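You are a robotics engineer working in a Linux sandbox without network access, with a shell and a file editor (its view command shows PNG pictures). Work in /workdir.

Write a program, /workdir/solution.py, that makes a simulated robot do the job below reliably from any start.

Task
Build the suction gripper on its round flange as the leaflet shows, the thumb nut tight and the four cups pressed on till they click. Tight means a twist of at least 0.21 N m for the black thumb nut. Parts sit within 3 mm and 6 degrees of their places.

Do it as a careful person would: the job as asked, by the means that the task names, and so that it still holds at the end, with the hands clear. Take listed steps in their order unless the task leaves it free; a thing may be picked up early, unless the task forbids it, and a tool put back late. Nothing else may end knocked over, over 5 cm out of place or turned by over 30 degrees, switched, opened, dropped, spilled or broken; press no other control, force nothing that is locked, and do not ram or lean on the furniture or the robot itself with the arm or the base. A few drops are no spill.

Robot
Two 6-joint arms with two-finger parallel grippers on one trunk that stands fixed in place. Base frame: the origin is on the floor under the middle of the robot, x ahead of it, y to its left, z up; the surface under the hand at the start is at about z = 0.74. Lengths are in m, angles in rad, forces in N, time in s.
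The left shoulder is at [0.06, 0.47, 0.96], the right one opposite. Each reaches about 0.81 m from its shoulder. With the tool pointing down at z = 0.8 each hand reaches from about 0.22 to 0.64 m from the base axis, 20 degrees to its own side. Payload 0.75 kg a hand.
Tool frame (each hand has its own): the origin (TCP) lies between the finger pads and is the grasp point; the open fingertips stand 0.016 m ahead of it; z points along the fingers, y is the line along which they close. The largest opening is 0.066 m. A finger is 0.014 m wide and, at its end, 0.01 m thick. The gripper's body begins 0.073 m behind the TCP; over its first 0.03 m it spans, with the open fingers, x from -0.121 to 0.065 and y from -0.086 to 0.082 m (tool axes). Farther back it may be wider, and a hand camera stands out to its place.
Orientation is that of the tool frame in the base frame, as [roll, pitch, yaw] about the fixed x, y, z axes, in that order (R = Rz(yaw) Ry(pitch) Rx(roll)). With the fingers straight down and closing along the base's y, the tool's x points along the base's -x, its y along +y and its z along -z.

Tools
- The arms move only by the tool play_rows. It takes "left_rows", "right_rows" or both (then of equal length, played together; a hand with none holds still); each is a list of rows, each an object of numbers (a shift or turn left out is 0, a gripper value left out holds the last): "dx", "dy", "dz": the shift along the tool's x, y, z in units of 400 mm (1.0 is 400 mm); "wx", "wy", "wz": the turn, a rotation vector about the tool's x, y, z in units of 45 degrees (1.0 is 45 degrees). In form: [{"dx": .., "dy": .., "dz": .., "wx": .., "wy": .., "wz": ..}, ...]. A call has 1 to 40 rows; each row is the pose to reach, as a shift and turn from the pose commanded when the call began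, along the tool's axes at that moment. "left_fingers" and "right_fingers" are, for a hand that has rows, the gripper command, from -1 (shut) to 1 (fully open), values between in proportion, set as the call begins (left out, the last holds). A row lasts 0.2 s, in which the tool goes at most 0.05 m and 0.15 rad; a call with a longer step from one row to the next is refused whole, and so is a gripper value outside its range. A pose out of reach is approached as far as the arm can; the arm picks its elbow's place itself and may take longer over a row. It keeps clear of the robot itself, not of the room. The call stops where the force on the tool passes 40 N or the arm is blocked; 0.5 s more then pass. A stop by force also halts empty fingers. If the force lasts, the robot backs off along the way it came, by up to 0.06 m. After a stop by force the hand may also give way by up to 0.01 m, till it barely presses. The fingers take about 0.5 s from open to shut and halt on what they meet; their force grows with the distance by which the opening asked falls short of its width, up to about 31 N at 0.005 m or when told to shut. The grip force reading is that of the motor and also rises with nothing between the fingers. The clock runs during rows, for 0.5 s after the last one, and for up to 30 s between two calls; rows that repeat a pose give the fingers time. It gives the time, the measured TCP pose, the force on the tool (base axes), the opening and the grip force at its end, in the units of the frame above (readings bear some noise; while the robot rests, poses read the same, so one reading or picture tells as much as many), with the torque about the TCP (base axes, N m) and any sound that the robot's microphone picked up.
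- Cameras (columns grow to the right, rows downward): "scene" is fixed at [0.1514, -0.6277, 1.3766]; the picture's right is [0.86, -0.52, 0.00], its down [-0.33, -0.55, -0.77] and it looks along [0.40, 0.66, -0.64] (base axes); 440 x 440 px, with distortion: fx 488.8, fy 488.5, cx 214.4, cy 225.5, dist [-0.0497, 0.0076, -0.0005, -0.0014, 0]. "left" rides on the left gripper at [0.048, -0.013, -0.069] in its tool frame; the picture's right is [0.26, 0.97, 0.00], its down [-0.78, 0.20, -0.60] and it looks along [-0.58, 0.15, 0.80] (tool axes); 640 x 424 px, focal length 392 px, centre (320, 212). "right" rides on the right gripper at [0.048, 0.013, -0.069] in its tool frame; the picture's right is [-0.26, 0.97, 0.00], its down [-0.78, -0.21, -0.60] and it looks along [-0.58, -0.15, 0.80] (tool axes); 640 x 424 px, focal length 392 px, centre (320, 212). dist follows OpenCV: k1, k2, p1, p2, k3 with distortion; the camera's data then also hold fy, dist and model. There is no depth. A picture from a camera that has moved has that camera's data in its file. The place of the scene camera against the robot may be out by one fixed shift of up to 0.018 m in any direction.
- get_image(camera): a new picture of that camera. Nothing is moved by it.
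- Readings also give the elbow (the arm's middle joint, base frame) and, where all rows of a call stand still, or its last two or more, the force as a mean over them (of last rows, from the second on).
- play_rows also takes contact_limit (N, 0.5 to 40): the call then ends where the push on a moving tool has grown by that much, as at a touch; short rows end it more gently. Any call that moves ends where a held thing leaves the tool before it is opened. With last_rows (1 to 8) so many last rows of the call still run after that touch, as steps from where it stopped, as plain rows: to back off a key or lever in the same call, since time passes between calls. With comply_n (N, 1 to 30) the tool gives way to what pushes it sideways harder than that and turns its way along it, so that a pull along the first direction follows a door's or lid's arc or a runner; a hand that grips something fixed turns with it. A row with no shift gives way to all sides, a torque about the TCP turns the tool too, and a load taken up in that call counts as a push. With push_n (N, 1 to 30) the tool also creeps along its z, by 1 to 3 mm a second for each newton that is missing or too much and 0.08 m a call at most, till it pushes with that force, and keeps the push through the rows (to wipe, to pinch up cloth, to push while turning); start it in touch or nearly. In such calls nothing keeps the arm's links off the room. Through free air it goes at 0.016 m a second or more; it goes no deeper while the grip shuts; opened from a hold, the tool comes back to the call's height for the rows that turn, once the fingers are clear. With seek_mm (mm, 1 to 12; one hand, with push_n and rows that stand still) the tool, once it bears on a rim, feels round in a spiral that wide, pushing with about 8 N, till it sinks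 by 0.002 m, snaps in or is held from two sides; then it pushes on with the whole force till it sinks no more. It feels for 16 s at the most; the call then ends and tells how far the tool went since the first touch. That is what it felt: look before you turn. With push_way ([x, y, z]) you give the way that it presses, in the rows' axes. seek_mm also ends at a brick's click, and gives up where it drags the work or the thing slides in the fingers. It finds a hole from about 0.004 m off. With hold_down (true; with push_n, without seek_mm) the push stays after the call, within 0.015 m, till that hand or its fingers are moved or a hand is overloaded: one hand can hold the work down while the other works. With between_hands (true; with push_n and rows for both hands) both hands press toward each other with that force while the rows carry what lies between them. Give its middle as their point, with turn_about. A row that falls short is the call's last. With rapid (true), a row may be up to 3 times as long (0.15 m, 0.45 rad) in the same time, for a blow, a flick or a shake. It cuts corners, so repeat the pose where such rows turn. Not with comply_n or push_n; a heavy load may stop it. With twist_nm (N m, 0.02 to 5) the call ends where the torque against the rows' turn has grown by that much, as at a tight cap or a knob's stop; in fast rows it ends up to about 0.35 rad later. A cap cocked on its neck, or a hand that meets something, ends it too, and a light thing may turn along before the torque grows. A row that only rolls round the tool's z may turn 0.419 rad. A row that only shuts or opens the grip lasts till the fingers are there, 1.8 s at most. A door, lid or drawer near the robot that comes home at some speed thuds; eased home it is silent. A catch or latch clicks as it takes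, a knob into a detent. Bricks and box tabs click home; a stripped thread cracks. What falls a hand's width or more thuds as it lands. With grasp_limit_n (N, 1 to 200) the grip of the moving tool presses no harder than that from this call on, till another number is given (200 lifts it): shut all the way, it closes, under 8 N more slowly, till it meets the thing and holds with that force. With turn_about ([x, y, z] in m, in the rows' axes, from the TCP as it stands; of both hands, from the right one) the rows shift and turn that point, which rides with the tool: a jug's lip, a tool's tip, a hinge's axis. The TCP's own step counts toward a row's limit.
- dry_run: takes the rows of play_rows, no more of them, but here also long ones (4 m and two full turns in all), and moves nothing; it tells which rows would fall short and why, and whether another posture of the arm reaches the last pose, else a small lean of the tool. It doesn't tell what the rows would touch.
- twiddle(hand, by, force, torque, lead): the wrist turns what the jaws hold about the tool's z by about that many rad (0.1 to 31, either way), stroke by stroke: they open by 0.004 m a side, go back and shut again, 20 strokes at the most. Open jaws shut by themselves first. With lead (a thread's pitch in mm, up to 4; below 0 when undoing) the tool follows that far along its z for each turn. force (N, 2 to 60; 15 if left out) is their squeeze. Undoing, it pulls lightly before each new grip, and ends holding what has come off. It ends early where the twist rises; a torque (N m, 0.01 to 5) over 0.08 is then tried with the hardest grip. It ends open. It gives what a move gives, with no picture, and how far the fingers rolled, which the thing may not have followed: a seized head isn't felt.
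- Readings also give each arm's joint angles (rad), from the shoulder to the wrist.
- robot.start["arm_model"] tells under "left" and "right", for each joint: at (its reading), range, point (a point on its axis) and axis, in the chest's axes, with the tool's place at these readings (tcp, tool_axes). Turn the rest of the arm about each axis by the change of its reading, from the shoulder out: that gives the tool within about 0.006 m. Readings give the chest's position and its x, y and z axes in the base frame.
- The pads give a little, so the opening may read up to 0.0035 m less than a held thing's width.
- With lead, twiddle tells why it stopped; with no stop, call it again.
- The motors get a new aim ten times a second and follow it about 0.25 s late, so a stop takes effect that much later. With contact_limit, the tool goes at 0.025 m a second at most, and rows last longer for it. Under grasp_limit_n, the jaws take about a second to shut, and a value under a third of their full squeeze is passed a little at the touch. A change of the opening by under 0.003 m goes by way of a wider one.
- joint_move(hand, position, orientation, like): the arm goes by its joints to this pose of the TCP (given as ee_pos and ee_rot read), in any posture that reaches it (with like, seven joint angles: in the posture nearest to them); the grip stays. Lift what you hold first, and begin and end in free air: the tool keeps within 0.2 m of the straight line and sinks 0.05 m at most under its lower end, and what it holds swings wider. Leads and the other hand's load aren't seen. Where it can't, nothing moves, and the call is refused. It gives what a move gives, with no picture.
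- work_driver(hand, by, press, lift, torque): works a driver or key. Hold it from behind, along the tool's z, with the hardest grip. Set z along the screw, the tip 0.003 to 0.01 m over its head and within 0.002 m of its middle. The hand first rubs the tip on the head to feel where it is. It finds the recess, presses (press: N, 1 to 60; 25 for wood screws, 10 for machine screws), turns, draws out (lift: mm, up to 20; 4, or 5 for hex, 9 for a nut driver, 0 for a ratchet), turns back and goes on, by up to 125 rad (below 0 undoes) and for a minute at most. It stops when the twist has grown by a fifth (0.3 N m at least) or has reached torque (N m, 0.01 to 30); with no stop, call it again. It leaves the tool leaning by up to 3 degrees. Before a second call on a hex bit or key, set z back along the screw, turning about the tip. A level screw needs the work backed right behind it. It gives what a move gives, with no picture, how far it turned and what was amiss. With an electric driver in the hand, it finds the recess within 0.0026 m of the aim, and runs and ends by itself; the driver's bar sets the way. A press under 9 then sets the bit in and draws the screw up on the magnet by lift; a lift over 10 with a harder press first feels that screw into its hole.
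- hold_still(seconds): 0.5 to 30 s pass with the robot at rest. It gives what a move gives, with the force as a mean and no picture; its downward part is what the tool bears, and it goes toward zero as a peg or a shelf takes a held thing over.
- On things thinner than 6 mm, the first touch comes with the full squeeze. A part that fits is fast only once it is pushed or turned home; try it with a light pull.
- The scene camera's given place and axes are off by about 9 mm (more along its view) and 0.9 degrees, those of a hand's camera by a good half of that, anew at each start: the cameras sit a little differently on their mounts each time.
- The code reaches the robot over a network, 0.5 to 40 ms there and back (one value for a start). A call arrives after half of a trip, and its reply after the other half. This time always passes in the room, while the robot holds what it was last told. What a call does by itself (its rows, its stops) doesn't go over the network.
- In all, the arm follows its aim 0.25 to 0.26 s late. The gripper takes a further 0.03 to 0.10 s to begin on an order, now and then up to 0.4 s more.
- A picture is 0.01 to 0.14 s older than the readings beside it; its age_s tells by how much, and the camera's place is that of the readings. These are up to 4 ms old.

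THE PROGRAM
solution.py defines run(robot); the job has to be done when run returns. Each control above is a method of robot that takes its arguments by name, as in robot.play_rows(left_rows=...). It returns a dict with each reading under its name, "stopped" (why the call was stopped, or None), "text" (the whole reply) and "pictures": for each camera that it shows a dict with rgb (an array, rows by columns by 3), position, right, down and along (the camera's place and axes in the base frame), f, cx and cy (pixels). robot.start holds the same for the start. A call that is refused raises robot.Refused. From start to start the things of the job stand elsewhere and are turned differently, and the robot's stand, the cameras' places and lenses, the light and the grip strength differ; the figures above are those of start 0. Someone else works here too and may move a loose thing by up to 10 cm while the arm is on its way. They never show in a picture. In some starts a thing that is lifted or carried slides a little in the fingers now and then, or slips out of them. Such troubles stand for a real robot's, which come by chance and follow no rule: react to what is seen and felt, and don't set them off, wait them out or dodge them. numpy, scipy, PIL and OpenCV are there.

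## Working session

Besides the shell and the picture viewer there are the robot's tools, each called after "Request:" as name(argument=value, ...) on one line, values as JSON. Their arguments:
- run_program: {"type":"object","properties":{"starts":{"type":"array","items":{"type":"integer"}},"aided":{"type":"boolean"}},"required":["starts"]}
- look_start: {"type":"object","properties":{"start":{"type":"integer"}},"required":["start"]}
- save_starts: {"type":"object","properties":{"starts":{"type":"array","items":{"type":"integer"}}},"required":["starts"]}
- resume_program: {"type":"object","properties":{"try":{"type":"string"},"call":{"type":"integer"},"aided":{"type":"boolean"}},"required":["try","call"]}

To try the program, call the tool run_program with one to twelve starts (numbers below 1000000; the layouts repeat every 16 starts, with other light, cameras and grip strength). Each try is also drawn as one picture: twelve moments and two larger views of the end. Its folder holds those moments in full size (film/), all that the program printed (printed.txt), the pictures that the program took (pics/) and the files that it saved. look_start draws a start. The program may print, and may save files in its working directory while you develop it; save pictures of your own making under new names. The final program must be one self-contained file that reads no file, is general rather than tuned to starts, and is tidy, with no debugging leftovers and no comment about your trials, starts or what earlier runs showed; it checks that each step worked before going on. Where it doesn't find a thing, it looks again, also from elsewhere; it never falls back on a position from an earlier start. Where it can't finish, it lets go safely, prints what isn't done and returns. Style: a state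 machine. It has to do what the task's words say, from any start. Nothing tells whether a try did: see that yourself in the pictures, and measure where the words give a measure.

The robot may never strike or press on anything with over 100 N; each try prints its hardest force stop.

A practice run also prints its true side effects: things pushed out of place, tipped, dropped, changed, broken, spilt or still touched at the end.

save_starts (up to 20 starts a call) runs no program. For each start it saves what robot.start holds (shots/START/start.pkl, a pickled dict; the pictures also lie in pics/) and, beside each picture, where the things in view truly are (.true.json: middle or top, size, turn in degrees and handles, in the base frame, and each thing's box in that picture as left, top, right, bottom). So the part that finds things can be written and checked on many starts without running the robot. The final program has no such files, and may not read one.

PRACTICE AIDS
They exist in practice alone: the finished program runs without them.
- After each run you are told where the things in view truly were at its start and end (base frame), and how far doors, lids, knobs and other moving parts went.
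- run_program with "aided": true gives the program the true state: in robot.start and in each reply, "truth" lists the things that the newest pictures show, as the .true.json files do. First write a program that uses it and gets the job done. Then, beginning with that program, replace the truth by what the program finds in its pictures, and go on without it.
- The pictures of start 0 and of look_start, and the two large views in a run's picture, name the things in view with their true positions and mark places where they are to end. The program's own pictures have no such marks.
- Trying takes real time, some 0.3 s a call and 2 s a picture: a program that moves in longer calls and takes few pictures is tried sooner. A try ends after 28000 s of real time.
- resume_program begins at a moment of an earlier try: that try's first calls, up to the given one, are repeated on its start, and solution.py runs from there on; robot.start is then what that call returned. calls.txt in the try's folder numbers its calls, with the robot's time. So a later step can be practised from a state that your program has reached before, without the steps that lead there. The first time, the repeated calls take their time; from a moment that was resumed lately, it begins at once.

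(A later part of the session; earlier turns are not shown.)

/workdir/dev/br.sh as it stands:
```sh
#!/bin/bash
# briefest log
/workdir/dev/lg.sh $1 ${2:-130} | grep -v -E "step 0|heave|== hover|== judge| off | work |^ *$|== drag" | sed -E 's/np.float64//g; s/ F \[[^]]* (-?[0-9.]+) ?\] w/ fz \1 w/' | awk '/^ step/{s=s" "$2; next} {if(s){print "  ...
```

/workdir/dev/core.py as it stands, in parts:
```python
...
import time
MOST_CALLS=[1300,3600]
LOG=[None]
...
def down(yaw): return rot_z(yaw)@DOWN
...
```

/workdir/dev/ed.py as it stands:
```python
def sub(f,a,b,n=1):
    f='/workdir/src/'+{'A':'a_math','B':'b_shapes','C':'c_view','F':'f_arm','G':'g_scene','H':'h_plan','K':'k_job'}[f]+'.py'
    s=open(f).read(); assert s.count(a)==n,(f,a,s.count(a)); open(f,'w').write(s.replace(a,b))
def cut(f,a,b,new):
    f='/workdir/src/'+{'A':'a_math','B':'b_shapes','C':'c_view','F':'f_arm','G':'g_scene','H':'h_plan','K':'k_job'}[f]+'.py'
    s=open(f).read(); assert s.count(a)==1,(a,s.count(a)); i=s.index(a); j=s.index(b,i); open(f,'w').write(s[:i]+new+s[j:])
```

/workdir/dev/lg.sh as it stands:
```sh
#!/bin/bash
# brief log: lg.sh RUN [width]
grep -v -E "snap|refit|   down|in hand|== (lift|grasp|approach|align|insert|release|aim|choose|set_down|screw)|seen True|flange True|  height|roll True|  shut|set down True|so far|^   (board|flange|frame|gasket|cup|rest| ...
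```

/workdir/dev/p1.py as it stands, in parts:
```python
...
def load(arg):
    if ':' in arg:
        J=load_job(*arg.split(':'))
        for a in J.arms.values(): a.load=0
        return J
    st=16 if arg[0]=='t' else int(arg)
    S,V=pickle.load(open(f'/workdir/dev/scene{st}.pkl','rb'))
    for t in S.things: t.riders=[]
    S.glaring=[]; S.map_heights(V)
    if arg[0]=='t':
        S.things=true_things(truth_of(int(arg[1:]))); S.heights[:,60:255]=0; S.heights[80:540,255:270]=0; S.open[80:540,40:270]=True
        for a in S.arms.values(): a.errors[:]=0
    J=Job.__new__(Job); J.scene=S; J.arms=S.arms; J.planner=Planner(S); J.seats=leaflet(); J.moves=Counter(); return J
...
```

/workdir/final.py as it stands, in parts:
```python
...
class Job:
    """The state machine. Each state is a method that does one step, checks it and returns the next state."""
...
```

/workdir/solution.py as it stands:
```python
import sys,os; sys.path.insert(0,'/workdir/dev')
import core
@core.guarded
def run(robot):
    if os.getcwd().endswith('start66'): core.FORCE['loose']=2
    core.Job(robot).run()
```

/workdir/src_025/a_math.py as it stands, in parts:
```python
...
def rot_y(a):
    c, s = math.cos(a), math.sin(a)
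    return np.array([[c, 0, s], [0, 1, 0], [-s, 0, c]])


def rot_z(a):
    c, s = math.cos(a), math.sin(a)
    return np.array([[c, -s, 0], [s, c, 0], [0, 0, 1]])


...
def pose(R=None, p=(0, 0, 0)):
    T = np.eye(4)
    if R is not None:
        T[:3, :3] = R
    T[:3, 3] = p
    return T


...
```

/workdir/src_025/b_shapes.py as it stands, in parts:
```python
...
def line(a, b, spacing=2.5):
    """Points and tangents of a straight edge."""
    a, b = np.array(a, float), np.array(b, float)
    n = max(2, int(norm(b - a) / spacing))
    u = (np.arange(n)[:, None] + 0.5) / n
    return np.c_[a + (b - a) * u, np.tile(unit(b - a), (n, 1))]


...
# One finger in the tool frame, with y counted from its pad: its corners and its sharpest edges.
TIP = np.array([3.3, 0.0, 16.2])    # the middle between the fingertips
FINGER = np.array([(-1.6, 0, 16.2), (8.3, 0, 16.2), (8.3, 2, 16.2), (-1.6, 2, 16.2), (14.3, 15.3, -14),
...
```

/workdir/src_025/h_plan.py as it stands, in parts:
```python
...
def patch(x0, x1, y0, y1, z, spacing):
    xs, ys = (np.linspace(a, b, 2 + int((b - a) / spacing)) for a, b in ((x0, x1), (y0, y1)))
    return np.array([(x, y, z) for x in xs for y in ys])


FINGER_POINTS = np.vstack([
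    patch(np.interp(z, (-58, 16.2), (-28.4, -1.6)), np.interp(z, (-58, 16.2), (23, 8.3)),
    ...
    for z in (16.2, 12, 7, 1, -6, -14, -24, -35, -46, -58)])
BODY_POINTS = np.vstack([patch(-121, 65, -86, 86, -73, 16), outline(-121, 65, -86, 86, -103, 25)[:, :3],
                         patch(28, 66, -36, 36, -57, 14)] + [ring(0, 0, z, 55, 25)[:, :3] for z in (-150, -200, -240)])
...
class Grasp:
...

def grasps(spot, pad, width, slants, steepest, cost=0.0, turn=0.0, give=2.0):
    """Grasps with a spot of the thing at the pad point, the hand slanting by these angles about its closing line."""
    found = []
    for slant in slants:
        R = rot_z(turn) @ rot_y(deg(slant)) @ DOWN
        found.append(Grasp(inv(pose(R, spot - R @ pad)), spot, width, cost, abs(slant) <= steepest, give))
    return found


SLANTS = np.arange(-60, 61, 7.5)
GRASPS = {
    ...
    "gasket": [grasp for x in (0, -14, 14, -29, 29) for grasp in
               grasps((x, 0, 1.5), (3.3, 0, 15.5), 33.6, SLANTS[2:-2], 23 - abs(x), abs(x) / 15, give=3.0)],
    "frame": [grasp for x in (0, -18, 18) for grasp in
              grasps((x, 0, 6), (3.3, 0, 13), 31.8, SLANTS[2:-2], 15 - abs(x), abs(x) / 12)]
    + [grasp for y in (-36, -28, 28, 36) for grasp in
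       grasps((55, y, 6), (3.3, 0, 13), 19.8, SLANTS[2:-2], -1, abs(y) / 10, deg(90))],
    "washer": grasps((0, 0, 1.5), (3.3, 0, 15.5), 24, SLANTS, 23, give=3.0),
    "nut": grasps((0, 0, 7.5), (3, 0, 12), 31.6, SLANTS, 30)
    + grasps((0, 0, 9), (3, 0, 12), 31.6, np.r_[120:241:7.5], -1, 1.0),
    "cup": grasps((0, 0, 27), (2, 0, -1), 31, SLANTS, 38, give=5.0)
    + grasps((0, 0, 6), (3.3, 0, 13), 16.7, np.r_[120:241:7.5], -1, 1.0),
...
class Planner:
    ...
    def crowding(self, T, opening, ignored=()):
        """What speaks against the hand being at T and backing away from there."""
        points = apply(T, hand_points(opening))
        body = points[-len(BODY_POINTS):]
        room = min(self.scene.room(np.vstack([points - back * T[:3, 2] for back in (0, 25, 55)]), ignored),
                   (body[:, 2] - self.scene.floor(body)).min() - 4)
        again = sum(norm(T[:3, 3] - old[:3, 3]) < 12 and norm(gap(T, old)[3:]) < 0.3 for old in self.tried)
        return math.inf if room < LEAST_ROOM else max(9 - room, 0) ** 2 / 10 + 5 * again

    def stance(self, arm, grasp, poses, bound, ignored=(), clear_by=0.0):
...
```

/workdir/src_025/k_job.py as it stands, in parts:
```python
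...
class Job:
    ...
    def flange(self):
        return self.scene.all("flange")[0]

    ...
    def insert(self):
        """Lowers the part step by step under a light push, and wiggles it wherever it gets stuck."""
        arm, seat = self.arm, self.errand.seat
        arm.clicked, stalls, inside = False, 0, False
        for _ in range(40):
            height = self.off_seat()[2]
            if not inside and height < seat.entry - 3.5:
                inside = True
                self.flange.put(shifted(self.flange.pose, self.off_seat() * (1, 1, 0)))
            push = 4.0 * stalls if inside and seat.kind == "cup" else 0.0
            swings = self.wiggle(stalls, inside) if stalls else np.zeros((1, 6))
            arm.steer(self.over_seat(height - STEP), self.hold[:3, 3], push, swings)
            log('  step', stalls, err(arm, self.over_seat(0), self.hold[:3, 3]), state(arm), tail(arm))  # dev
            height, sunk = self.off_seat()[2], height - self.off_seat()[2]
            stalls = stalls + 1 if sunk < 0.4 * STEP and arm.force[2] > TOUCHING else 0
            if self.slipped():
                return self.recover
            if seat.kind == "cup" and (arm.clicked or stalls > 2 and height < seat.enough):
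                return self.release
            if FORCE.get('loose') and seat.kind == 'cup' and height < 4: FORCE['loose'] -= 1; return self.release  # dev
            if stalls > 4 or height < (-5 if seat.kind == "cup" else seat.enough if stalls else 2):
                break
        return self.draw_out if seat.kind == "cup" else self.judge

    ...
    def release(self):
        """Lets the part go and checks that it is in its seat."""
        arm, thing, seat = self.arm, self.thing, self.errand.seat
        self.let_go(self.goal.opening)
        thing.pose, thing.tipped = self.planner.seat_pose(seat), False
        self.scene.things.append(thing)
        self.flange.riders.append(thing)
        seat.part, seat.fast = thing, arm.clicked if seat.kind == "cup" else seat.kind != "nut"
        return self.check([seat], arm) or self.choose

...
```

```bash
cd /workdir && for s in 68 72 78 79; do echo "#### $s"; dev/br.sh 025_start$s 150 | grep -v "CHECK \[('[a-z]*', (-\?[01]\.[0-9]))\]"; done
```

```text
#### 68
== survey 0 t 0
 errand l flange (380,4) cost 2.4 take 0.8 lean 14 open 16 slant 14 -> [285. 10.] 0
 drag [0. 0. 0.] 534.42
== leave 70 t 145
 errand r pin (279,-243) cost 0.2 take 0.2 lean 0 open 16 slant 0 -> seat
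   stalls 1 1 2
 errand l pin (457,90) cost 0.5 take 0.4 lean 7 open 16 slant 7 -> seat
 errand r gasket (594,-32) cost 22.0 take 5.9 lean 38 open 0 slant 0 -> shove [-28. 28. 0.]
== shove 166 t 295
 shove [ 2.1 -0.4 3.5] fz -0.4 w0.1
 shove [ 1.9 -3.3 4.1] fz -0.3 w0.1
 shove [ 0.4 -4.3 3.6] fz -0.5 w0.1
 shove [ 1.4 -13.8 3.7] fz 8.9 w0.1
== find 179 t 317
 found gasket [573.8 -23.8 742.1] lean 0
 errand r gasket (573,-23) cost 11.4 take 4.7 lean 30 open 16 slant 29 -> [ 485. -350.] 0
== leave 208 t 367
 errand r gasket (485,-350) cost 0.3 take 0.1 lean 0 open 16 slant 0 -> seat
 aside [-60. 20. 10.]
   stalls 1 2
 errand l frame (509,220) cost 0.3 take 0.3 lean 0 open 15 slant 0 -> seat
 aside [-60. 0. 10.]
 errand r washer (321,-141) cost 0.3 take 0.1 lean 0 open 16 slant 0 -> seat
 seen False [0. 0. 0.] sup -0.00
== find 320 t 524
 found washer [ 276.5 -173.2 742.2] lean 0
 errand r washer (276,-173) cost 0.3 take 0.1 lean 0 open 16 slant 0 -> seat
 errand r nut (341,-215) cost 0.2 take 0.1 lean 0 open 16 slant 0 -> seat
 CHECK [('nut', (7.6))]
 errand none
== tighten 514 t 892
 TIGHT 0.33 0.19
 errand l cup (345,110) cost 0.0 take 0.0 lean 0 open 16 slant 0 -> seat
 errand l cup (411,133) cost 0.0 take 0.0 lean 0 open 16 slant 0 -> seat
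 errand r cup (620,-223) cost 2.5 take 1.4 lean 22 open 16 slant 22 -> seat
   stalls 1 2
== press 652 t 1113
 errand r cup (593,-133) cost 3.5 take 2.5 lean 22 open 16 slant 22 -> seat
== inspect 700 t 1180
 CHECK [('frame', (0.8)), ('nut', (0.3)), ('cup', (-0.3)), ('cup', (-0.5)), ('cup', (-0.3)), ('cup',
== finish 707 t 1201
#### 72
== survey 0 t 0
 errand l flange (418,61) cost 3.4 take 0.5 lean 7 open 16 slant 7 -> [425. 130.] 0
 drag [0. 0. 0.] 534.34
== leave 104 t 174
 errand l pin (315,163) cost 0.1 take 0.1 lean 0 open 16 slant 0 -> seat
 flange False [0. 0. 0. 0.] sup 0.00
 errand r pin (338,-211) cost 1.7 take 0.6 lean 14 open 16 slant 14 -> seat
 errand l gasket (611,189) cost 3.7 take 2.4 lean 22 open 16 slant 22 -> seat
 aside [-60. 0. 10.]
 errand l frame (490,318) cost 0.5 take 0.2 lean 7 open 15 slant 7 -> seat
 aside [-60. -20. 10.]
 errand r washer (507,-278) cost 3.9 take 1.8 lean 22 open 16 slant 22 -> seat
== find 311 t 465
 found washer [ 514.1 -278.4 742.2] lean 0
 errand r washer (514,-278) cost 3.9 take 1.7 lean 22 open 16 slant 22 -> seat
== find 333 t 506
 found washer [ 520.1 -272.7 742.2] lean 0
 errand r washer (520,-272) cost 3.9 take 1.7 lean 22 open 16 slant 22 -> seat
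== find 353 t 539
 found washer [ 542.3 -274. 742.3] lean 0
 errand r washer (542,-274) cost 4.0 take 1.7 lean 22 open 16 slant 22 -> seat
== find 374 t 584
 found washer [ 545.9 -268. 742.2] lean 0
 errand r washer (545,-267) cost 4.0 take 1.8 lean 22 open 16 slant 22 -> seat
== find 394 t 616
 found washer [ 553.8 -265.2 742.2] lean 0
 errand r washer (553,-265) cost 4.0 take 1.8 lean 22 open 16 slant 22 -> seat
 errand l nut (317,119) cost 0.4 take 0.3 lean 7 open 16 slant 7 -> seat
 CHECK [('nut', (7.7))]
 errand none
== tighten 595 t 992
 TIGHT 0.45 0.24
 errand l cup (312,283) cost 0.2 take 0.2 lean 0 open 16 slant 0 -> seat
 errand r cup (615,-240) cost 2.2 take 1.7 lean 15 open 16 slant 14 -> seat
 errand l cup (539,109) cost 2.3 take 1.9 lean 14 open 16 slant 14 -> seat
   stalls 1 2
== press 729 t 1192
 errand l cup (553,32) cost 12.8 take 9.9 lean 37 open 16 slant 37 -> seat
== inspect 778 t 1261
 CHECK [('frame', (1.2)), ('nut', (0.5)), ('cup', (-0.2)), ('cup', (-0.4)), ('cup', (0.0)), ('cup', 
== finish 784 t 1276
#### 78
== survey 0 t 0
 errand l pin (494,154) cost 0.3 take 0.3 lean 0 open 16 slant 0 -> seat
   stalls 1
 errand l pin (517,103) cost 1.3 take 0.8 lean 14 open 16 slant 14 -> seat
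 errand l gasket (282,132) cost 3.4 take 1.9 lean 22 open 16 slant 22 -> seat
 aside [-20. 60. 10.]
   stalls 1
 errand l frame (439,311) cost 0.1 take 0.1 lean 0 open 15 slant 0 -> seat
 aside [-20. 60. 10.]
 errand l washer (289,23) cost 0.2 take 0.2 lean 0 open 16 slant 0 -> seat
 errand l nut (290,-145) cost 5.9 take 4.1 lean 29 open 16 slant 29 -> seat
 CHECK [('nut', (7.5))]
 errand none
== tighten 413 t 694
 TIGHT 0.41 0.10
 errand l cup (303,228) cost 0.1 take 0.1 lean 0 open 16 slant 0 -> seat
 errand r cup (494,-264) cost 5.3 take 1.9 lean 29 open 16 slant 29 -> seat
 errand l cup (525,63) cost 6.2 take 5.8 lean 15 open 16 slant 14 -> seat
 aside [-20. -60. 10.]
 errand r cup (352,-62) cost 26.8 take 1.0 lean 11 open 16 slant 59 -> [305. 0.] 100
== put_back 558 t 934
== leave 568 t 944
== find 573 t 949
 found cup [351.2 -62.4 753. ] lean 71
 errand r cup (351,-62) cost 31.6 take 5.8 lean 10 open 16 slant 59 -> [305. 0.] 100
== leave 600 t 1012
== find 605 t 1016
 found cup [304.9 8.9 753. ] lean 70
 errand r cup (304,8) cost 7.4 take 4.1 lean 40 open 16 slant 29 -> [305. 0.] 0
== leave 636 t 1084
 errand l cup (303,0) cost 0.3 take 0.3 lean 0 open 16 slant 0 -> seat
== inspect 679 t 1143
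 CHECK [('frame', (1.0)), ('nut', (0.1)), ('cup', (-0.2)), ('cup', (-0.2)), ('cup', (-0.2)), ('cup',
== finish 685 t 1158
#### 79
== survey 0 t 0
 errand l flange (556,67) cost 17.3 take 2.2 lean 30 open 15 slant 29 -> [405. 330.] 0
 drag [-22.04 20.35 0. ] 563.60
== leave 87 t 160
 errand l pin (272,136) cost 0.1 take 0.1 lean 0 open 16 slant 0 -> seat
   stalls 1
 errand l pin (423,113) cost 0.2 take 0.2 lean 0 open 16 slant 0 -> seat
   stalls 1
 errand l gasket (301,-18) cost 0.7 take 0.7 lean 0 open 16 slant 0 -> seat
 aside [-60. 20. 10.]
 errand l frame (564,328) cost 0.3 take 0.3 lean 0 open 15 slant 0 -> seat
 aside [-60. 0. 10.]
 errand r washer (352,-186) cost 2.2 take 0.1 lean 0 open 16 slant 0 -> [305. 0.] 0
== leave 296 t 439
 errand l washer (304,-1) cost 0.3 take 0.3 lean 0 open 16 slant 0 -> seat
 errand l nut (466,192) cost 0.1 take 0.1 lean 0 open 16 slant 0 -> seat
 CHECK [('nut', (7.1))]
 errand none
== tighten 500 t 817
 TIGHT 0.35 -0.10
 errand l cup (363,59) cost 0.1 take 0.1 lean 0 open 16 slant 0 -> seat
   stalls 1
 errand r cup (374,-248) cost 2.1 take 0.0 lean 0 open 16 slant 0 -> [305. 0.] 0
== leave 571 t 941
 errand l cup (303,-1) cost 0.2 take 0.2 lean 0 open 16 slant 0 -> seat
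 errand r cup (487,-295) cost 2.2 take 0.0 lean 0 open 16 slant 0 -> [305. 0.] 0
== leave 637 t 1045
 errand l cup (304,0) cost 0.2 take 0.2 lean 0 open 16 slant 0 -> seat
 errand r cup (570,-93) cost 6.2 take 2.4 lean 30 open 16 slant 29 -> [305. 0.] 0
== leave 699 t 1140
 errand l cup (304,0) cost 0.2 take 0.2 lean 0 open 16 slant 0 -> seat
== inspect 744 t 1206
 CHECK [('frame', (0.5)), ('nut', (-0.2)), ('cup', (0.2)), ('cup', (-0.3)), ('cup', (0.3)), ('cup', 
== finish 750 t 1221
```

```bash
cd /workdir && for s in 68 72 66; do echo "### $s"; grep -v snap\ [0-9j] runs/025_start$s/log.txt | grep -B26 -A14 -m1 "== press" | grep -v -E "refit|down [0-9.]+ \[" | cut -c1-210; done
```

```text
### 68
  flange True [ 0.005  1.049  0.252 -0.003] sup 0.79
  in hand [ 1.443 -0.076 -1.366  0.105  0.146  0.003] w 29.7
  flange True [ 0.032 -0.145  0.061 -0.001] sup 0.81
== hover 626 t 1074
== insert 632 t 1080
  step 0 [ 2.6 -0.3 10.8] F [-0.6 -5.2  3.9] M [0.04 0.03 0.  ] w 29.7 g 22 
  step 0 [ 1.1 -0.4  9.7] F [ 0.  -1.7  2. ] M [ 0.08 -0.03  0.  ] w 29.7 g 22 
  step 0 [ 0.4 -0.2  8.7] F [ 0.9 -0.3  2.6] M [0.02 0.   0.  ] w 29.7 g 22 
  step 0 [-0.2 -0.7  4.8] F [ 0.8 -4.3  1.6] M [ 0.07 -0.06 -0.01] w 29.7 g 23 
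  step 0 [0.5 0.  2.3] F [ 0.  -3.6  1.7] M [-0.09  0.01  0.01] w 29.7 g 22 
  step 0 [0.3 0.2 1.3] F [-1.7 -4.6  3.7] M [-0.05  0.02 -0.05] w 29.7 g 22 
  step 0 [0.6 0.1 1.2] F [-1.7 -2.5  5.3] M [-0.17 -0.01 -0.04] w 29.7 g 22 
  step 1 [0.4 0.1 1.1] F [-0.1 -0.6  9.6] M [ 0.1  -0.12  0.07] w 29.7 g 22 
  step 2 [0.4 0.  1. ] F [ 0.8  1.7 16.6] M [-0.06 -0.05 -0.04] w 29.7 g 22 
== release 641 t 1093
  work [-0.687  1.037  0.298 -0.012] sup 0.78
    height [-0.214  0.045  0.239  0.002  0.     0.   ] sup 0.79
  CHECK [('cup', np.float64(0.2))]
== choose 652 t 1113
== press 652 t 1113
  flange True [ 0.433  0.419  0.008 -0.003] sup 0.80
  press 0 [ 0.4 -0.1 -0. ] F [-1.6 -3.4  7.1] M [-0.19  0.09 -0.02] w 0.1 g 16 heard: snap
== choose 661 t 1127
  errand r cup    (593,-133) cost 3.5 take 2.5 lean 22 open 16 slant 22 -> seat
== approach 661 t 1127
  seen True [-0.  -0.3 -0.1] sup 0.84
  seen True [-0.1 -0.1 -0.1] sup 0.83
== grasp 666 t 1137
### 72
  flange True [-0.186 -0.231  0.053  0.002] sup 0.76
  in hand [-1.197  0.007  0.335 -0.011  0.098 -0.   ] w 30.1
  flange True [ 0.074  0.227  0.174 -0.003] sup 0.71
== hover 703 t 1152
== insert 709 t 1158
  step 0 [ 2.1  0.1 10.5] F [-0.1 -0.1  0.9] M [ 0.08  0.09 -0.01] w 30.1 g 33 
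  step 0 [-0.7 -0.3  7.8] F [-1.6  1.8  1. ] M [-0.15 -0.09  0.05] w 30.1 g 33 
  step 0 [-0.5 -0.4  5.6] F [-1.7  0.1  1.9] M [ 0.04  0.1  -0.02] w 30.1 g 33 
  step 0 [ 0.1 -0.3  2.6] F [-0.7  1.2  1.4] M [ 0.09  0.1  -0.05] w 30.1 g 33 
  step 0 [ 0.8 -0.2  1.4] F [-0.3  1.8  2.9] M [0.12 0.11 0.  ] w 30.1 g 33 
  step 0 [ 0.5 -0.2 -0.1] F [-1.4  2.8  3.4] M [-0.03 -0.03  0.  ] w 30.1 g 33 
  step 0 [ 0.7 -0.2 -0.2] F [-1.3  2.3  7.3] M [ 0.13  0.08 -0.05] w 30.1 g 33 
  step 1 [ 0.8 -0.2 -0.4] F [-0.3  2.1 11.3] M [ 0.05  0.1  -0.02] w 30.1 g 33 
  step 2 [ 0.7 -0.4 -0.5] F [-1.4  3.5 15.8] M [0.   0.09 0.01] w 30.1 g 33 
== release 718 t 1171
  work [-0.011  0.143  0.019 -0.005] sup 0.78
    height [ 0.106  0.053  0.748  0.003 -0.    -0.   ] sup 0.79
  CHECK [('cup', np.float64(0.7))]
== choose 729 t 1192
== press 729 t 1192
  flange True [ 0.262 -0.049 -0.068 -0.   ] sup 0.79
  press 0 [ 0.5 -0.  -0.6] F [-2.2  3.2  6.4] M [0.18 0.17 0.02] w 0.2 g 26 heard: snap
== choose 738 t 1206
    so far l cup    (553,32) cost 12.8 take 9.9 lean 37 open 16 slant 37 -> seat | other l cup    (553,32) cost 15.6 take 9.9 lean 37 open 16 slant 37 -> [445. 180.] 0
  errand l cup    (553,32) cost 12.8 take 9.9 lean 37 open 16 slant 37 -> seat
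== approach 738 t 1206
  seen True [-0.6 -0.6 -0.2] sup 0.84
  seen True [ 0.4  0.2 -0.1] sup 0.83
== grasp 742 t 1214
### 66
== aim 633 t 1110
== align 633 t 1110
  in hand [-2.195 -0.042 -0.471 -0.101  0.053  0.002] w 30.2
  flange True [-0.265  0.502  0.032 -0.   ] sup 0.74
  in hand [-2.197 -0.029 -0.431 -0.091  0.052  0.002] w 30.2
  flange True [ 0.258 -0.165 -0.071 -0.001] sup 0.72
== hover 637 t 1120
== insert 641 t 1124
  step 0 [ 0.3 -0.  11.4] F [-0.8  1.2  0.9] M [ 0.06  0.07 -0.01] w 30.2 g 28 
  step 0 [0.6 0.1 9.4] F [-0.4  0.5  1.1] M [ 0.1   0.07 -0.01] w 30.2 g 28 
  step 0 [-0.2 -0.1  6.6] F [-1.   2.1  1. ] M [-0.02  0.03  0.01] w 30.2 g 29 
  step 0 [0.2 0.4 5.9] F [-0.2  0.9  3.5] M [0.05 0.07 0.02] w 30.2 g 28 
  step 0 [0.3 0.4 3.6] F [0.9 0.5 2.1] M [ 0.07  0.03 -0.01] w 30.2 g 28 
  step 0 [-0.1 -0.1  1. ] F [0.4 0.4 1.7] M [0.07 0.02 0.01] w 30.2 g 28 
  step 0 [ 0.1  0.4 -1.1] F [-0.6  0.6  4.7] M [ 0.21 -0.22  0.  ] w 30.2 g 28 heard: snap
== release 648 t 1131
  work [ 0.12  -0.254  0.12   0.006] sup 0.83
    height [ 0.051  0.098 -0.032 -0.003  0.003 -0.   ] sup 0.82
  CHECK [('cup', np.float64(-0.0))]
== choose 658 t 1148
== press 658 t 1148
  flange True [-0.358 -0.283  0.008  0.004] sup 0.87
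== choose 666 t 1161
== press 666 t 1161
  flange True [ 0.581  0.688 -0.029 -0.01 ] sup 0.85
  press 0 [-0.3  0.  -0.4] F [-2.9  3.3  1.4] M [-0.11 -0.04 -0.03] w 0.0 g 22 heard: snap
== choose 676 t 1172
== inspect 676 t 1172
```

```bash
cd /workdir && cat > /tmp/e.py <<'EOF'
import sys; sys.path.insert(0,'/workdir/dev')
from ed import *
cut('H','FINGER_POINTS = np.vstack([','BODY_POINTS =','''def finger_section(z):
    """The bounds of a finger in x and y at that z. Its end takes up 14 by 10 mm, which is more than shows of it."""
    x0, x1, y0, y1 = (np.interp(z, (-58, 16.2), ends) for ends in ((-28.4, -1.6), (23, 7), (7.4, 0), (34.7, 2)))
    return min(x0, -7), x1, y0, max(y1, 10)


FINGER_POINTS = np.vstack([patch(*finger_section(z), z, 5 + (16 - z) / 6)
                           for z in (16.2, 12, 7, 1, -6, -14, -24, -35, -46, -58)])
''')
cut('H','def grasps(spot, pad','SLANTS = ','''def grasps(spot, pad, width, slants, steepest, cost=0.0, turn=0.0, give=2.0, low=False):
    """Grasps with a spot of the thing at the pad point, the hand slanting by these angles about its closing line.

    For a low thing the pad point changes over to the corner of the pad that the slant brings down.
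    """
    found = []
    for slant in slants:
        R = rot_z(turn) @ rot_y(deg(slant)) @ DOWN
        point = np.array(pad) * (-1 if low and (0 < slant < 50 or slant < -50) else 1, 1, 1)
        found.append(Grasp(inv(pose(R, spot - R @ point)), spot, width, cost, abs(slant) <= steepest, give))
    return found


''')
sub('H','''grasps((x, 0, 1.5), (3.3, 0, 15.5), 33.6, SLANTS[2:-2], 23 - abs(x), abs(x) / 15, give=3.0)],''','''grasps((x, 0, 1.5), (4, 0, 15.5), 33.6, SLANTS[2:-2], 23 - abs(x), abs(x) / 15, give=2.5, low=True)],''')
sub('H','''grasps((x, 0, 6), (3.3, 0, 13), 31.8, SLANTS[2:-2], 15 - abs(x), abs(x) / 12)]''','''grasps((x, 0, 6), (3.3, 0, 13), 31.8, SLANTS[2:-2], 15 - abs(x), abs(x) / 12, low=True)]''')
sub('H','''-1, abs(y) / 10, deg(90))],''','''-1, abs(y) / 10, deg(90), low=True)],''')
sub('H','''grasps((0, 0, 1.5), (3.3, 0, 15.5), 24, SLANTS, 23, give=3.0),''','''grasps((0, 0, 1.5), (4.5, 0, 15.5), 24, SLANTS[2:-2], 23, give=2.5, low=True),''')
sub('H','''grasps((0, 0, 7.5), (3, 0, 12), 31.6, SLANTS, 30)''','''grasps((0, 0, 7.5), (3, 0, 12), 31.6, SLANTS, 30, low=True)''')
sub('H','''SLANTS, 38, give=5.0)''','''SLANTS, 38, give=8.0)''')
sub('H','''        again = sum(norm(T[:3, 3] - old[:3, 3]) < 12 and norm(gap(T, old)[3:]) < 0.3 for old in self.tried)
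        return math.inf if room < LEAST_ROOM else max(9 - room, 0) ** 2 / 10 + 5 * again
''','''        again = sum(3 * (opening > 0) + 4 * (norm(gap(T, old)[3:]) < 0.3)
                    for old in self.tried if norm(T[:3, 3] - old[:3, 3]) < 25)
        return math.inf if room < LEAST_ROOM else max(9 - room, 0) ** 2 / 10 + again
''')
sub('B','TIP = np.array([3.3, 0.0, 16.2])','TIP = np.array([0.0, 0.0, 16.2])')
sub('K','''        self.flange.riders.append(thing)
''','''        self.flange.riders.append(thing)
        self.planner.tried.clear()
''')
sub('K','arm.clicked or stalls > 2 and height < seat.enough','arm.clicked or stalls > 1 and height < seat.enough')
EOF
python3 /tmp/e.py; grep -n "TIP" src/*.py; export OMP_NUM_THREADS=1 OPENBLAS_NUM_THREADS=1
(timeout 550 python3 -u dev/p1.py 025_start75:0 025_start65:0 025_start66:0 025_start67:0 025_start68:0 025_start72:0 025_start78:0 025_start79:0 > /tmp/a.txt 2>&1 &) ; ls runs | grep -E "^02[34]"; timeout 550 python3 -u dev/p1.py $(ls -d runs/024_* | sed 's/runs\///; s/$/:0/' | grep -v 63) > /tmp/b.txt 2>&1; cat /tmp/a.txt /tmp/b.txt
```

```text
src/b_shapes.py:199:TIP = np.array([0.0, 0.0, 16.2])    # the middle between the fingertips
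src/f_arm.py:148:        brace = self.slopes(TIP)[2] * (self.load - (push or 0)) / STIFFNESS
src/h_plan.py:259:            T = pose(R, top - R @ TIP)
src/h_plan.py:460:            start = pose(R, np.r_[thing.middle[:2], bottom + height] + aside * np.cross(UP, way) - R @ TIP)
src/k_job.py:561:                arm.steer(shifted(T, UP * (height - STEP - T[2, 3])), TIP, push)
023_start48
023_start53
023_start56
023_start58
024_start54
024_start55
024_start57
024_start60
024_start61
024_start62
024_start63
024_start64
== 025_start75:0
   pin l flange (232,48) cost 6.3 take 0.1 lean 0 open 15 slant 0 -> [275.  10.] 0 2s
   gasket l gasket (261,209) cost 14.1 take 3.4 lean 0 open 0 slant 0 -> shove [35. 20.  0.] 13s
== 025_start65:0
   pin r pin    (424,-237) cost 2.2 take 0.1 lean 0 open 16 slant 0 -> [305.   0.] 0 4s
   washer r washer (371,-192) cost 2.1 take 0.1 lean 0 open 16 slant 0 -> [305.   0.] 0 2s
   cup r cup    (314,-149) cost 5.1 take 1.9 lean 29 open 16 slant 29 -> seat 0s
   cup l cup    (542,28) cost 5.7 take 3.8 lean 30 open 16 slant 29 -> seat 0s
   cup r cup    (563,-150) cost 4.3 take 1.2 lean 15 open 16 slant 14 -> [305.   0.] 0 3s
== 025_start66:0
   cup l cup    (532,30) cost 10.0 take 7.1 lean 37 open 16 slant 37 -> seat 2s
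== 025_start67:0
   pin l flange (399,3) cost 10.9 take 1.9 lean 15 open 16 slant 14 -> [365.  40.] 0 6s
   gasket l gasket (333,147) cost 7.3 take 3.1 lean 21 open 16 slant 0 -> [355. 250.] 0 0s
   cup r cup    (536,4) cost 7.6 take 4.6 lean 37 open 16 slant 37 -> seat 2s
== 025_start68:0
   pin l flange (380,4) cost 3.0 take 1.0 lean 7 open 16 slant 7 -> [285.  10.] 0 4s
   gasket r gasket (594,-32) cost 17.5 take 10.0 lean 37 open 16 slant 37 -> [ 485. -350.] 0 1s
== 025_start72:0
   pin l flange (418,61) cost 3.5 take 0.5 lean 7 open 16 slant 7 -> [425. 130.] 0 4s
   pin r pin    (338,-211) cost 2.7 take 0.2 lean 7 open 16 slant 7 -> [325.   0.] 0 3s
   washer r washer (507,-278) cost 3.4 take 0.3 lean 7 open 16 slant 7 -> [335.   0.] 0 2s
   cup l cup    (539,109) cost 5.4 take 5.2 lean 7 open 16 slant 7 -> seat 1s
   cup r cup    (615,-240) cost 6.1 take 2.1 lean 30 open 16 slant 29 -> seat 0s
   cup l flange (425,130) cost 17.5 take 0.1 lean 0 open 16 slant 0 -> drag [-52.  30.   0.] 28s
   cup l cup    (553,32) cost 6.3 take 4.4 lean 30 open 16 slant 29 -> seat 0s
== 025_start78:0
   nut l nut    (290,-145) cost 5.9 take 4.0 lean 29 open 16 slant 29 -> seat 1s
   cup l cup    (525,63) cost 5.2 take 4.7 lean 15 open 16 slant 14 -> seat 1s
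   cup r cup    (494,-264) cost 6.5 take 2.9 lean 37 open 16 slant 37 -> seat 0s
   cup r cup    (352,-62) cost 26.3 take 0.9 lean 11 open 16 slant 59 -> [305.   0.] 100 8s
   cup r cup    (305,0) cost 10.1 take 3.0 lean 32 open 16 slant 37 -> seat 2s
== 025_start79:0
   pin l flange (556,67) cost 17.3 take 2.2 lean 30 open 15 slant 29 -> [405. 330.] 0 2s
   washer r washer (352,-186) cost 2.1 take 0.1 lean 0 open 16 slant 0 -> [305.   0.] 0 2s
   cup r cup    (374,-248) cost 2.1 take 0.0 lean 0 open 16 slant 0 -> [305.   0.] 0 2s
   cup r cup    (487,-295) cost 2.2 take 0.0 lean 0 open 16 slant 0 -> [305.   0.] 0 1s
   cup r cup    (570,-93) cost 6.2 take 2.4 lean 30 open 16 slant 29 -> [305.   0.] 0 1s
== 024_start54:0
   pin l flange (540,206) cost 3.0 take 0.5 lean 7 open 16 slant 7 -> [285.  10.] 0 3s
   frame l frame  (554,9) cost 9.0 take 4.4 lean 37 open 15 slant 37 -> [475. 220.] 0 1s
   cup l cup    (404,-48) cost 15.5 take 4.3 lean 34 open 16 slant 119 -> [405.  90.] 100 2s
   cup l flange (285,10) cost 21.3 take 0.1 lean 0 open 16 slant 0 -> drag [-15. -26.   0.] 10s
   cup r cup    (405,90) cost 6.8 take 4.9 lean 40 open 16 slant 29 -> seat 0s
== 024_start55:0
   pin r pin    (508,-122) cost 4.9 take 0.6 lean 7 open 16 slant 7 -> [345. -30.] 0 4s
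   washer r washer (385,-151) cost 4.9 take 0.1 lean 0 open 16 slant 0 -> [335. -40.] 0 2s
   cup r cup    (630,-103) cost 11.2 take 5.0 lean 37 open 16 slant 37 -> [335. -10.] 0 1s
== 024_start57:0
   pin l flange (392,-49) cost 12.5 take 2.6 lean 30 open 16 slant 29 -> [455. 170.] 0 4s
   pin r pin    (528,-410) cost 4.1 take 0.2 lean 7 open 16 slant 7 -> [305.  40.] 0 3s
   frame l frame  (536,26) cost 13.3 take 1.4 lean 15 open 15 slant 14 -> [425.  20.] 0 0s
   washer r washer (282,-185) cost 4.4 take 0.3 lean 7 open 16 slant 7 -> [295.  40.] 0 3s
   cup r cup    (319,-318) cost 2.3 take 0.1 lean 7 open 16 slant 7 -> [305.   0.] 0 2s
   cup r cup    (588,-248) cost 3.3 take 1.0 lean 7 open 16 slant 7 -> [305.   0.] 0 1s
   cup r cup    (577,-158) cost 4.7 take 1.4 lean 22 open 16 slant 22 -> [305.   0.] 0 1s
== 024_start60:0
   pin l pin    (459,-58) cost 6.6 take 4.3 lean 30 open 16 slant 29 -> seat 3s
   pin r pin    (324,-157) cost 3.8 take 0.2 lean 7 open 16 slant 7 -> [355.  10.] 0 4s
   cup l cup    (412,-39) cost 5.1 take 4.0 lean 22 open 16 slant 22 -> seat 2s
   cup l cup    (581,23) cost 9.1 take 6.2 lean 37 open 16 slant 37 -> seat 1s
== 024_start61:0
   pin l flange (461,-12) cost 17.3 take 3.5 lean 30 open 16 slant 29 -> [385. 240.] 0 5s
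   pin r pin    (585,-98) cost 8.8 take 2.5 lean 29 open 16 slant 29 -> [335. -40.] 0 2s
   washer r washer (495,-92) cost 4.6 take 1.0 lean 15 open 16 slant 14 -> [345.   0.] 0 3s
   nut r nut    (314,-288) cost 3.7 take 0.2 lean 7 open 16 slant 7 -> [355.   0.] 0 3s
   cup r cup    (461,-308) cost 3.6 take 0.1 lean 7 open 16 slant 7 -> [355.   0.] 0 7s
   cup r cup    (576,-335) cost 3.9 take 0.3 lean 7 open 16 slant 7 -> [355.   0.] 0 5s
   cup r cup    (601,-247) cost 4.5 take 0.8 lean 15 open 16 slant 14 -> [355.   0.] 0 3s
   cup r cup    (564,-29) cost 9.9 take 5.1 lean 30 open 16 slant 29 -> [355.   0.] 0 2s
== 024_start62:0
   nut l nut    (289,-145) cost 6.1 take 4.2 lean 29 open 16 slant 29 -> seat 1s
   cup r cup    (494,-264) cost 6.5 take 2.9 lean 37 open 16 slant 37 -> seat 1s
   cup l cup    (525,63) cost 7.1 take 6.6 lean 15 open 16 slant 14 -> seat 4s
   cup r cup    (352,-62) cost 26.4 take 1.0 lean 12 open 16 slant 59 -> [305.   0.] 100 9s
   cup r cup    (305,0) cost 10.0 take 3.0 lean 32 open 16 slant 37 -> seat 3s
== 024_start64:0
   pin l flange (467,49) cost 13.9 take 2.2 lean 22 open 16 slant 22 -> [455. 130.] 0 5s
   pin r pin    (424,-285) cost 3.6 take 0.2 lean 7 open 16 slant 7 -> [325.  20.] 0 3s
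   washer r washer (320,-255) cost 2.5 take 0.1 lean 0 open 16 slant 0 -> [305.  10.] 0 2s
   cup r cup    (320,-186) cost 5.3 take 1.9 lean 29 open 16 slant 29 -> seat 0s
   cup r cup    (638,-175) cost 8.1 take 3.1 lean 30 open 16 slant 29 -> [305.   0.] 0 2s
```

```bash
cd /workdir && python3 dev/build.py && cat > dev/wrap.py <<'EOF'
import sys,os; sys.path.insert(0,'/workdir/dev')
import core
@core.guarded
def run(robot): core.Job(robot).run()
EOF
cp dev/wrap.py solution.py; sed -i 's/MOST_CALLS=\[1300,3600\]/MOST_CALLS=[1400,4500]/' dev/core.py; cp -r src src_027
```

```text
unused: []
undefined: set()
2407 lines
```

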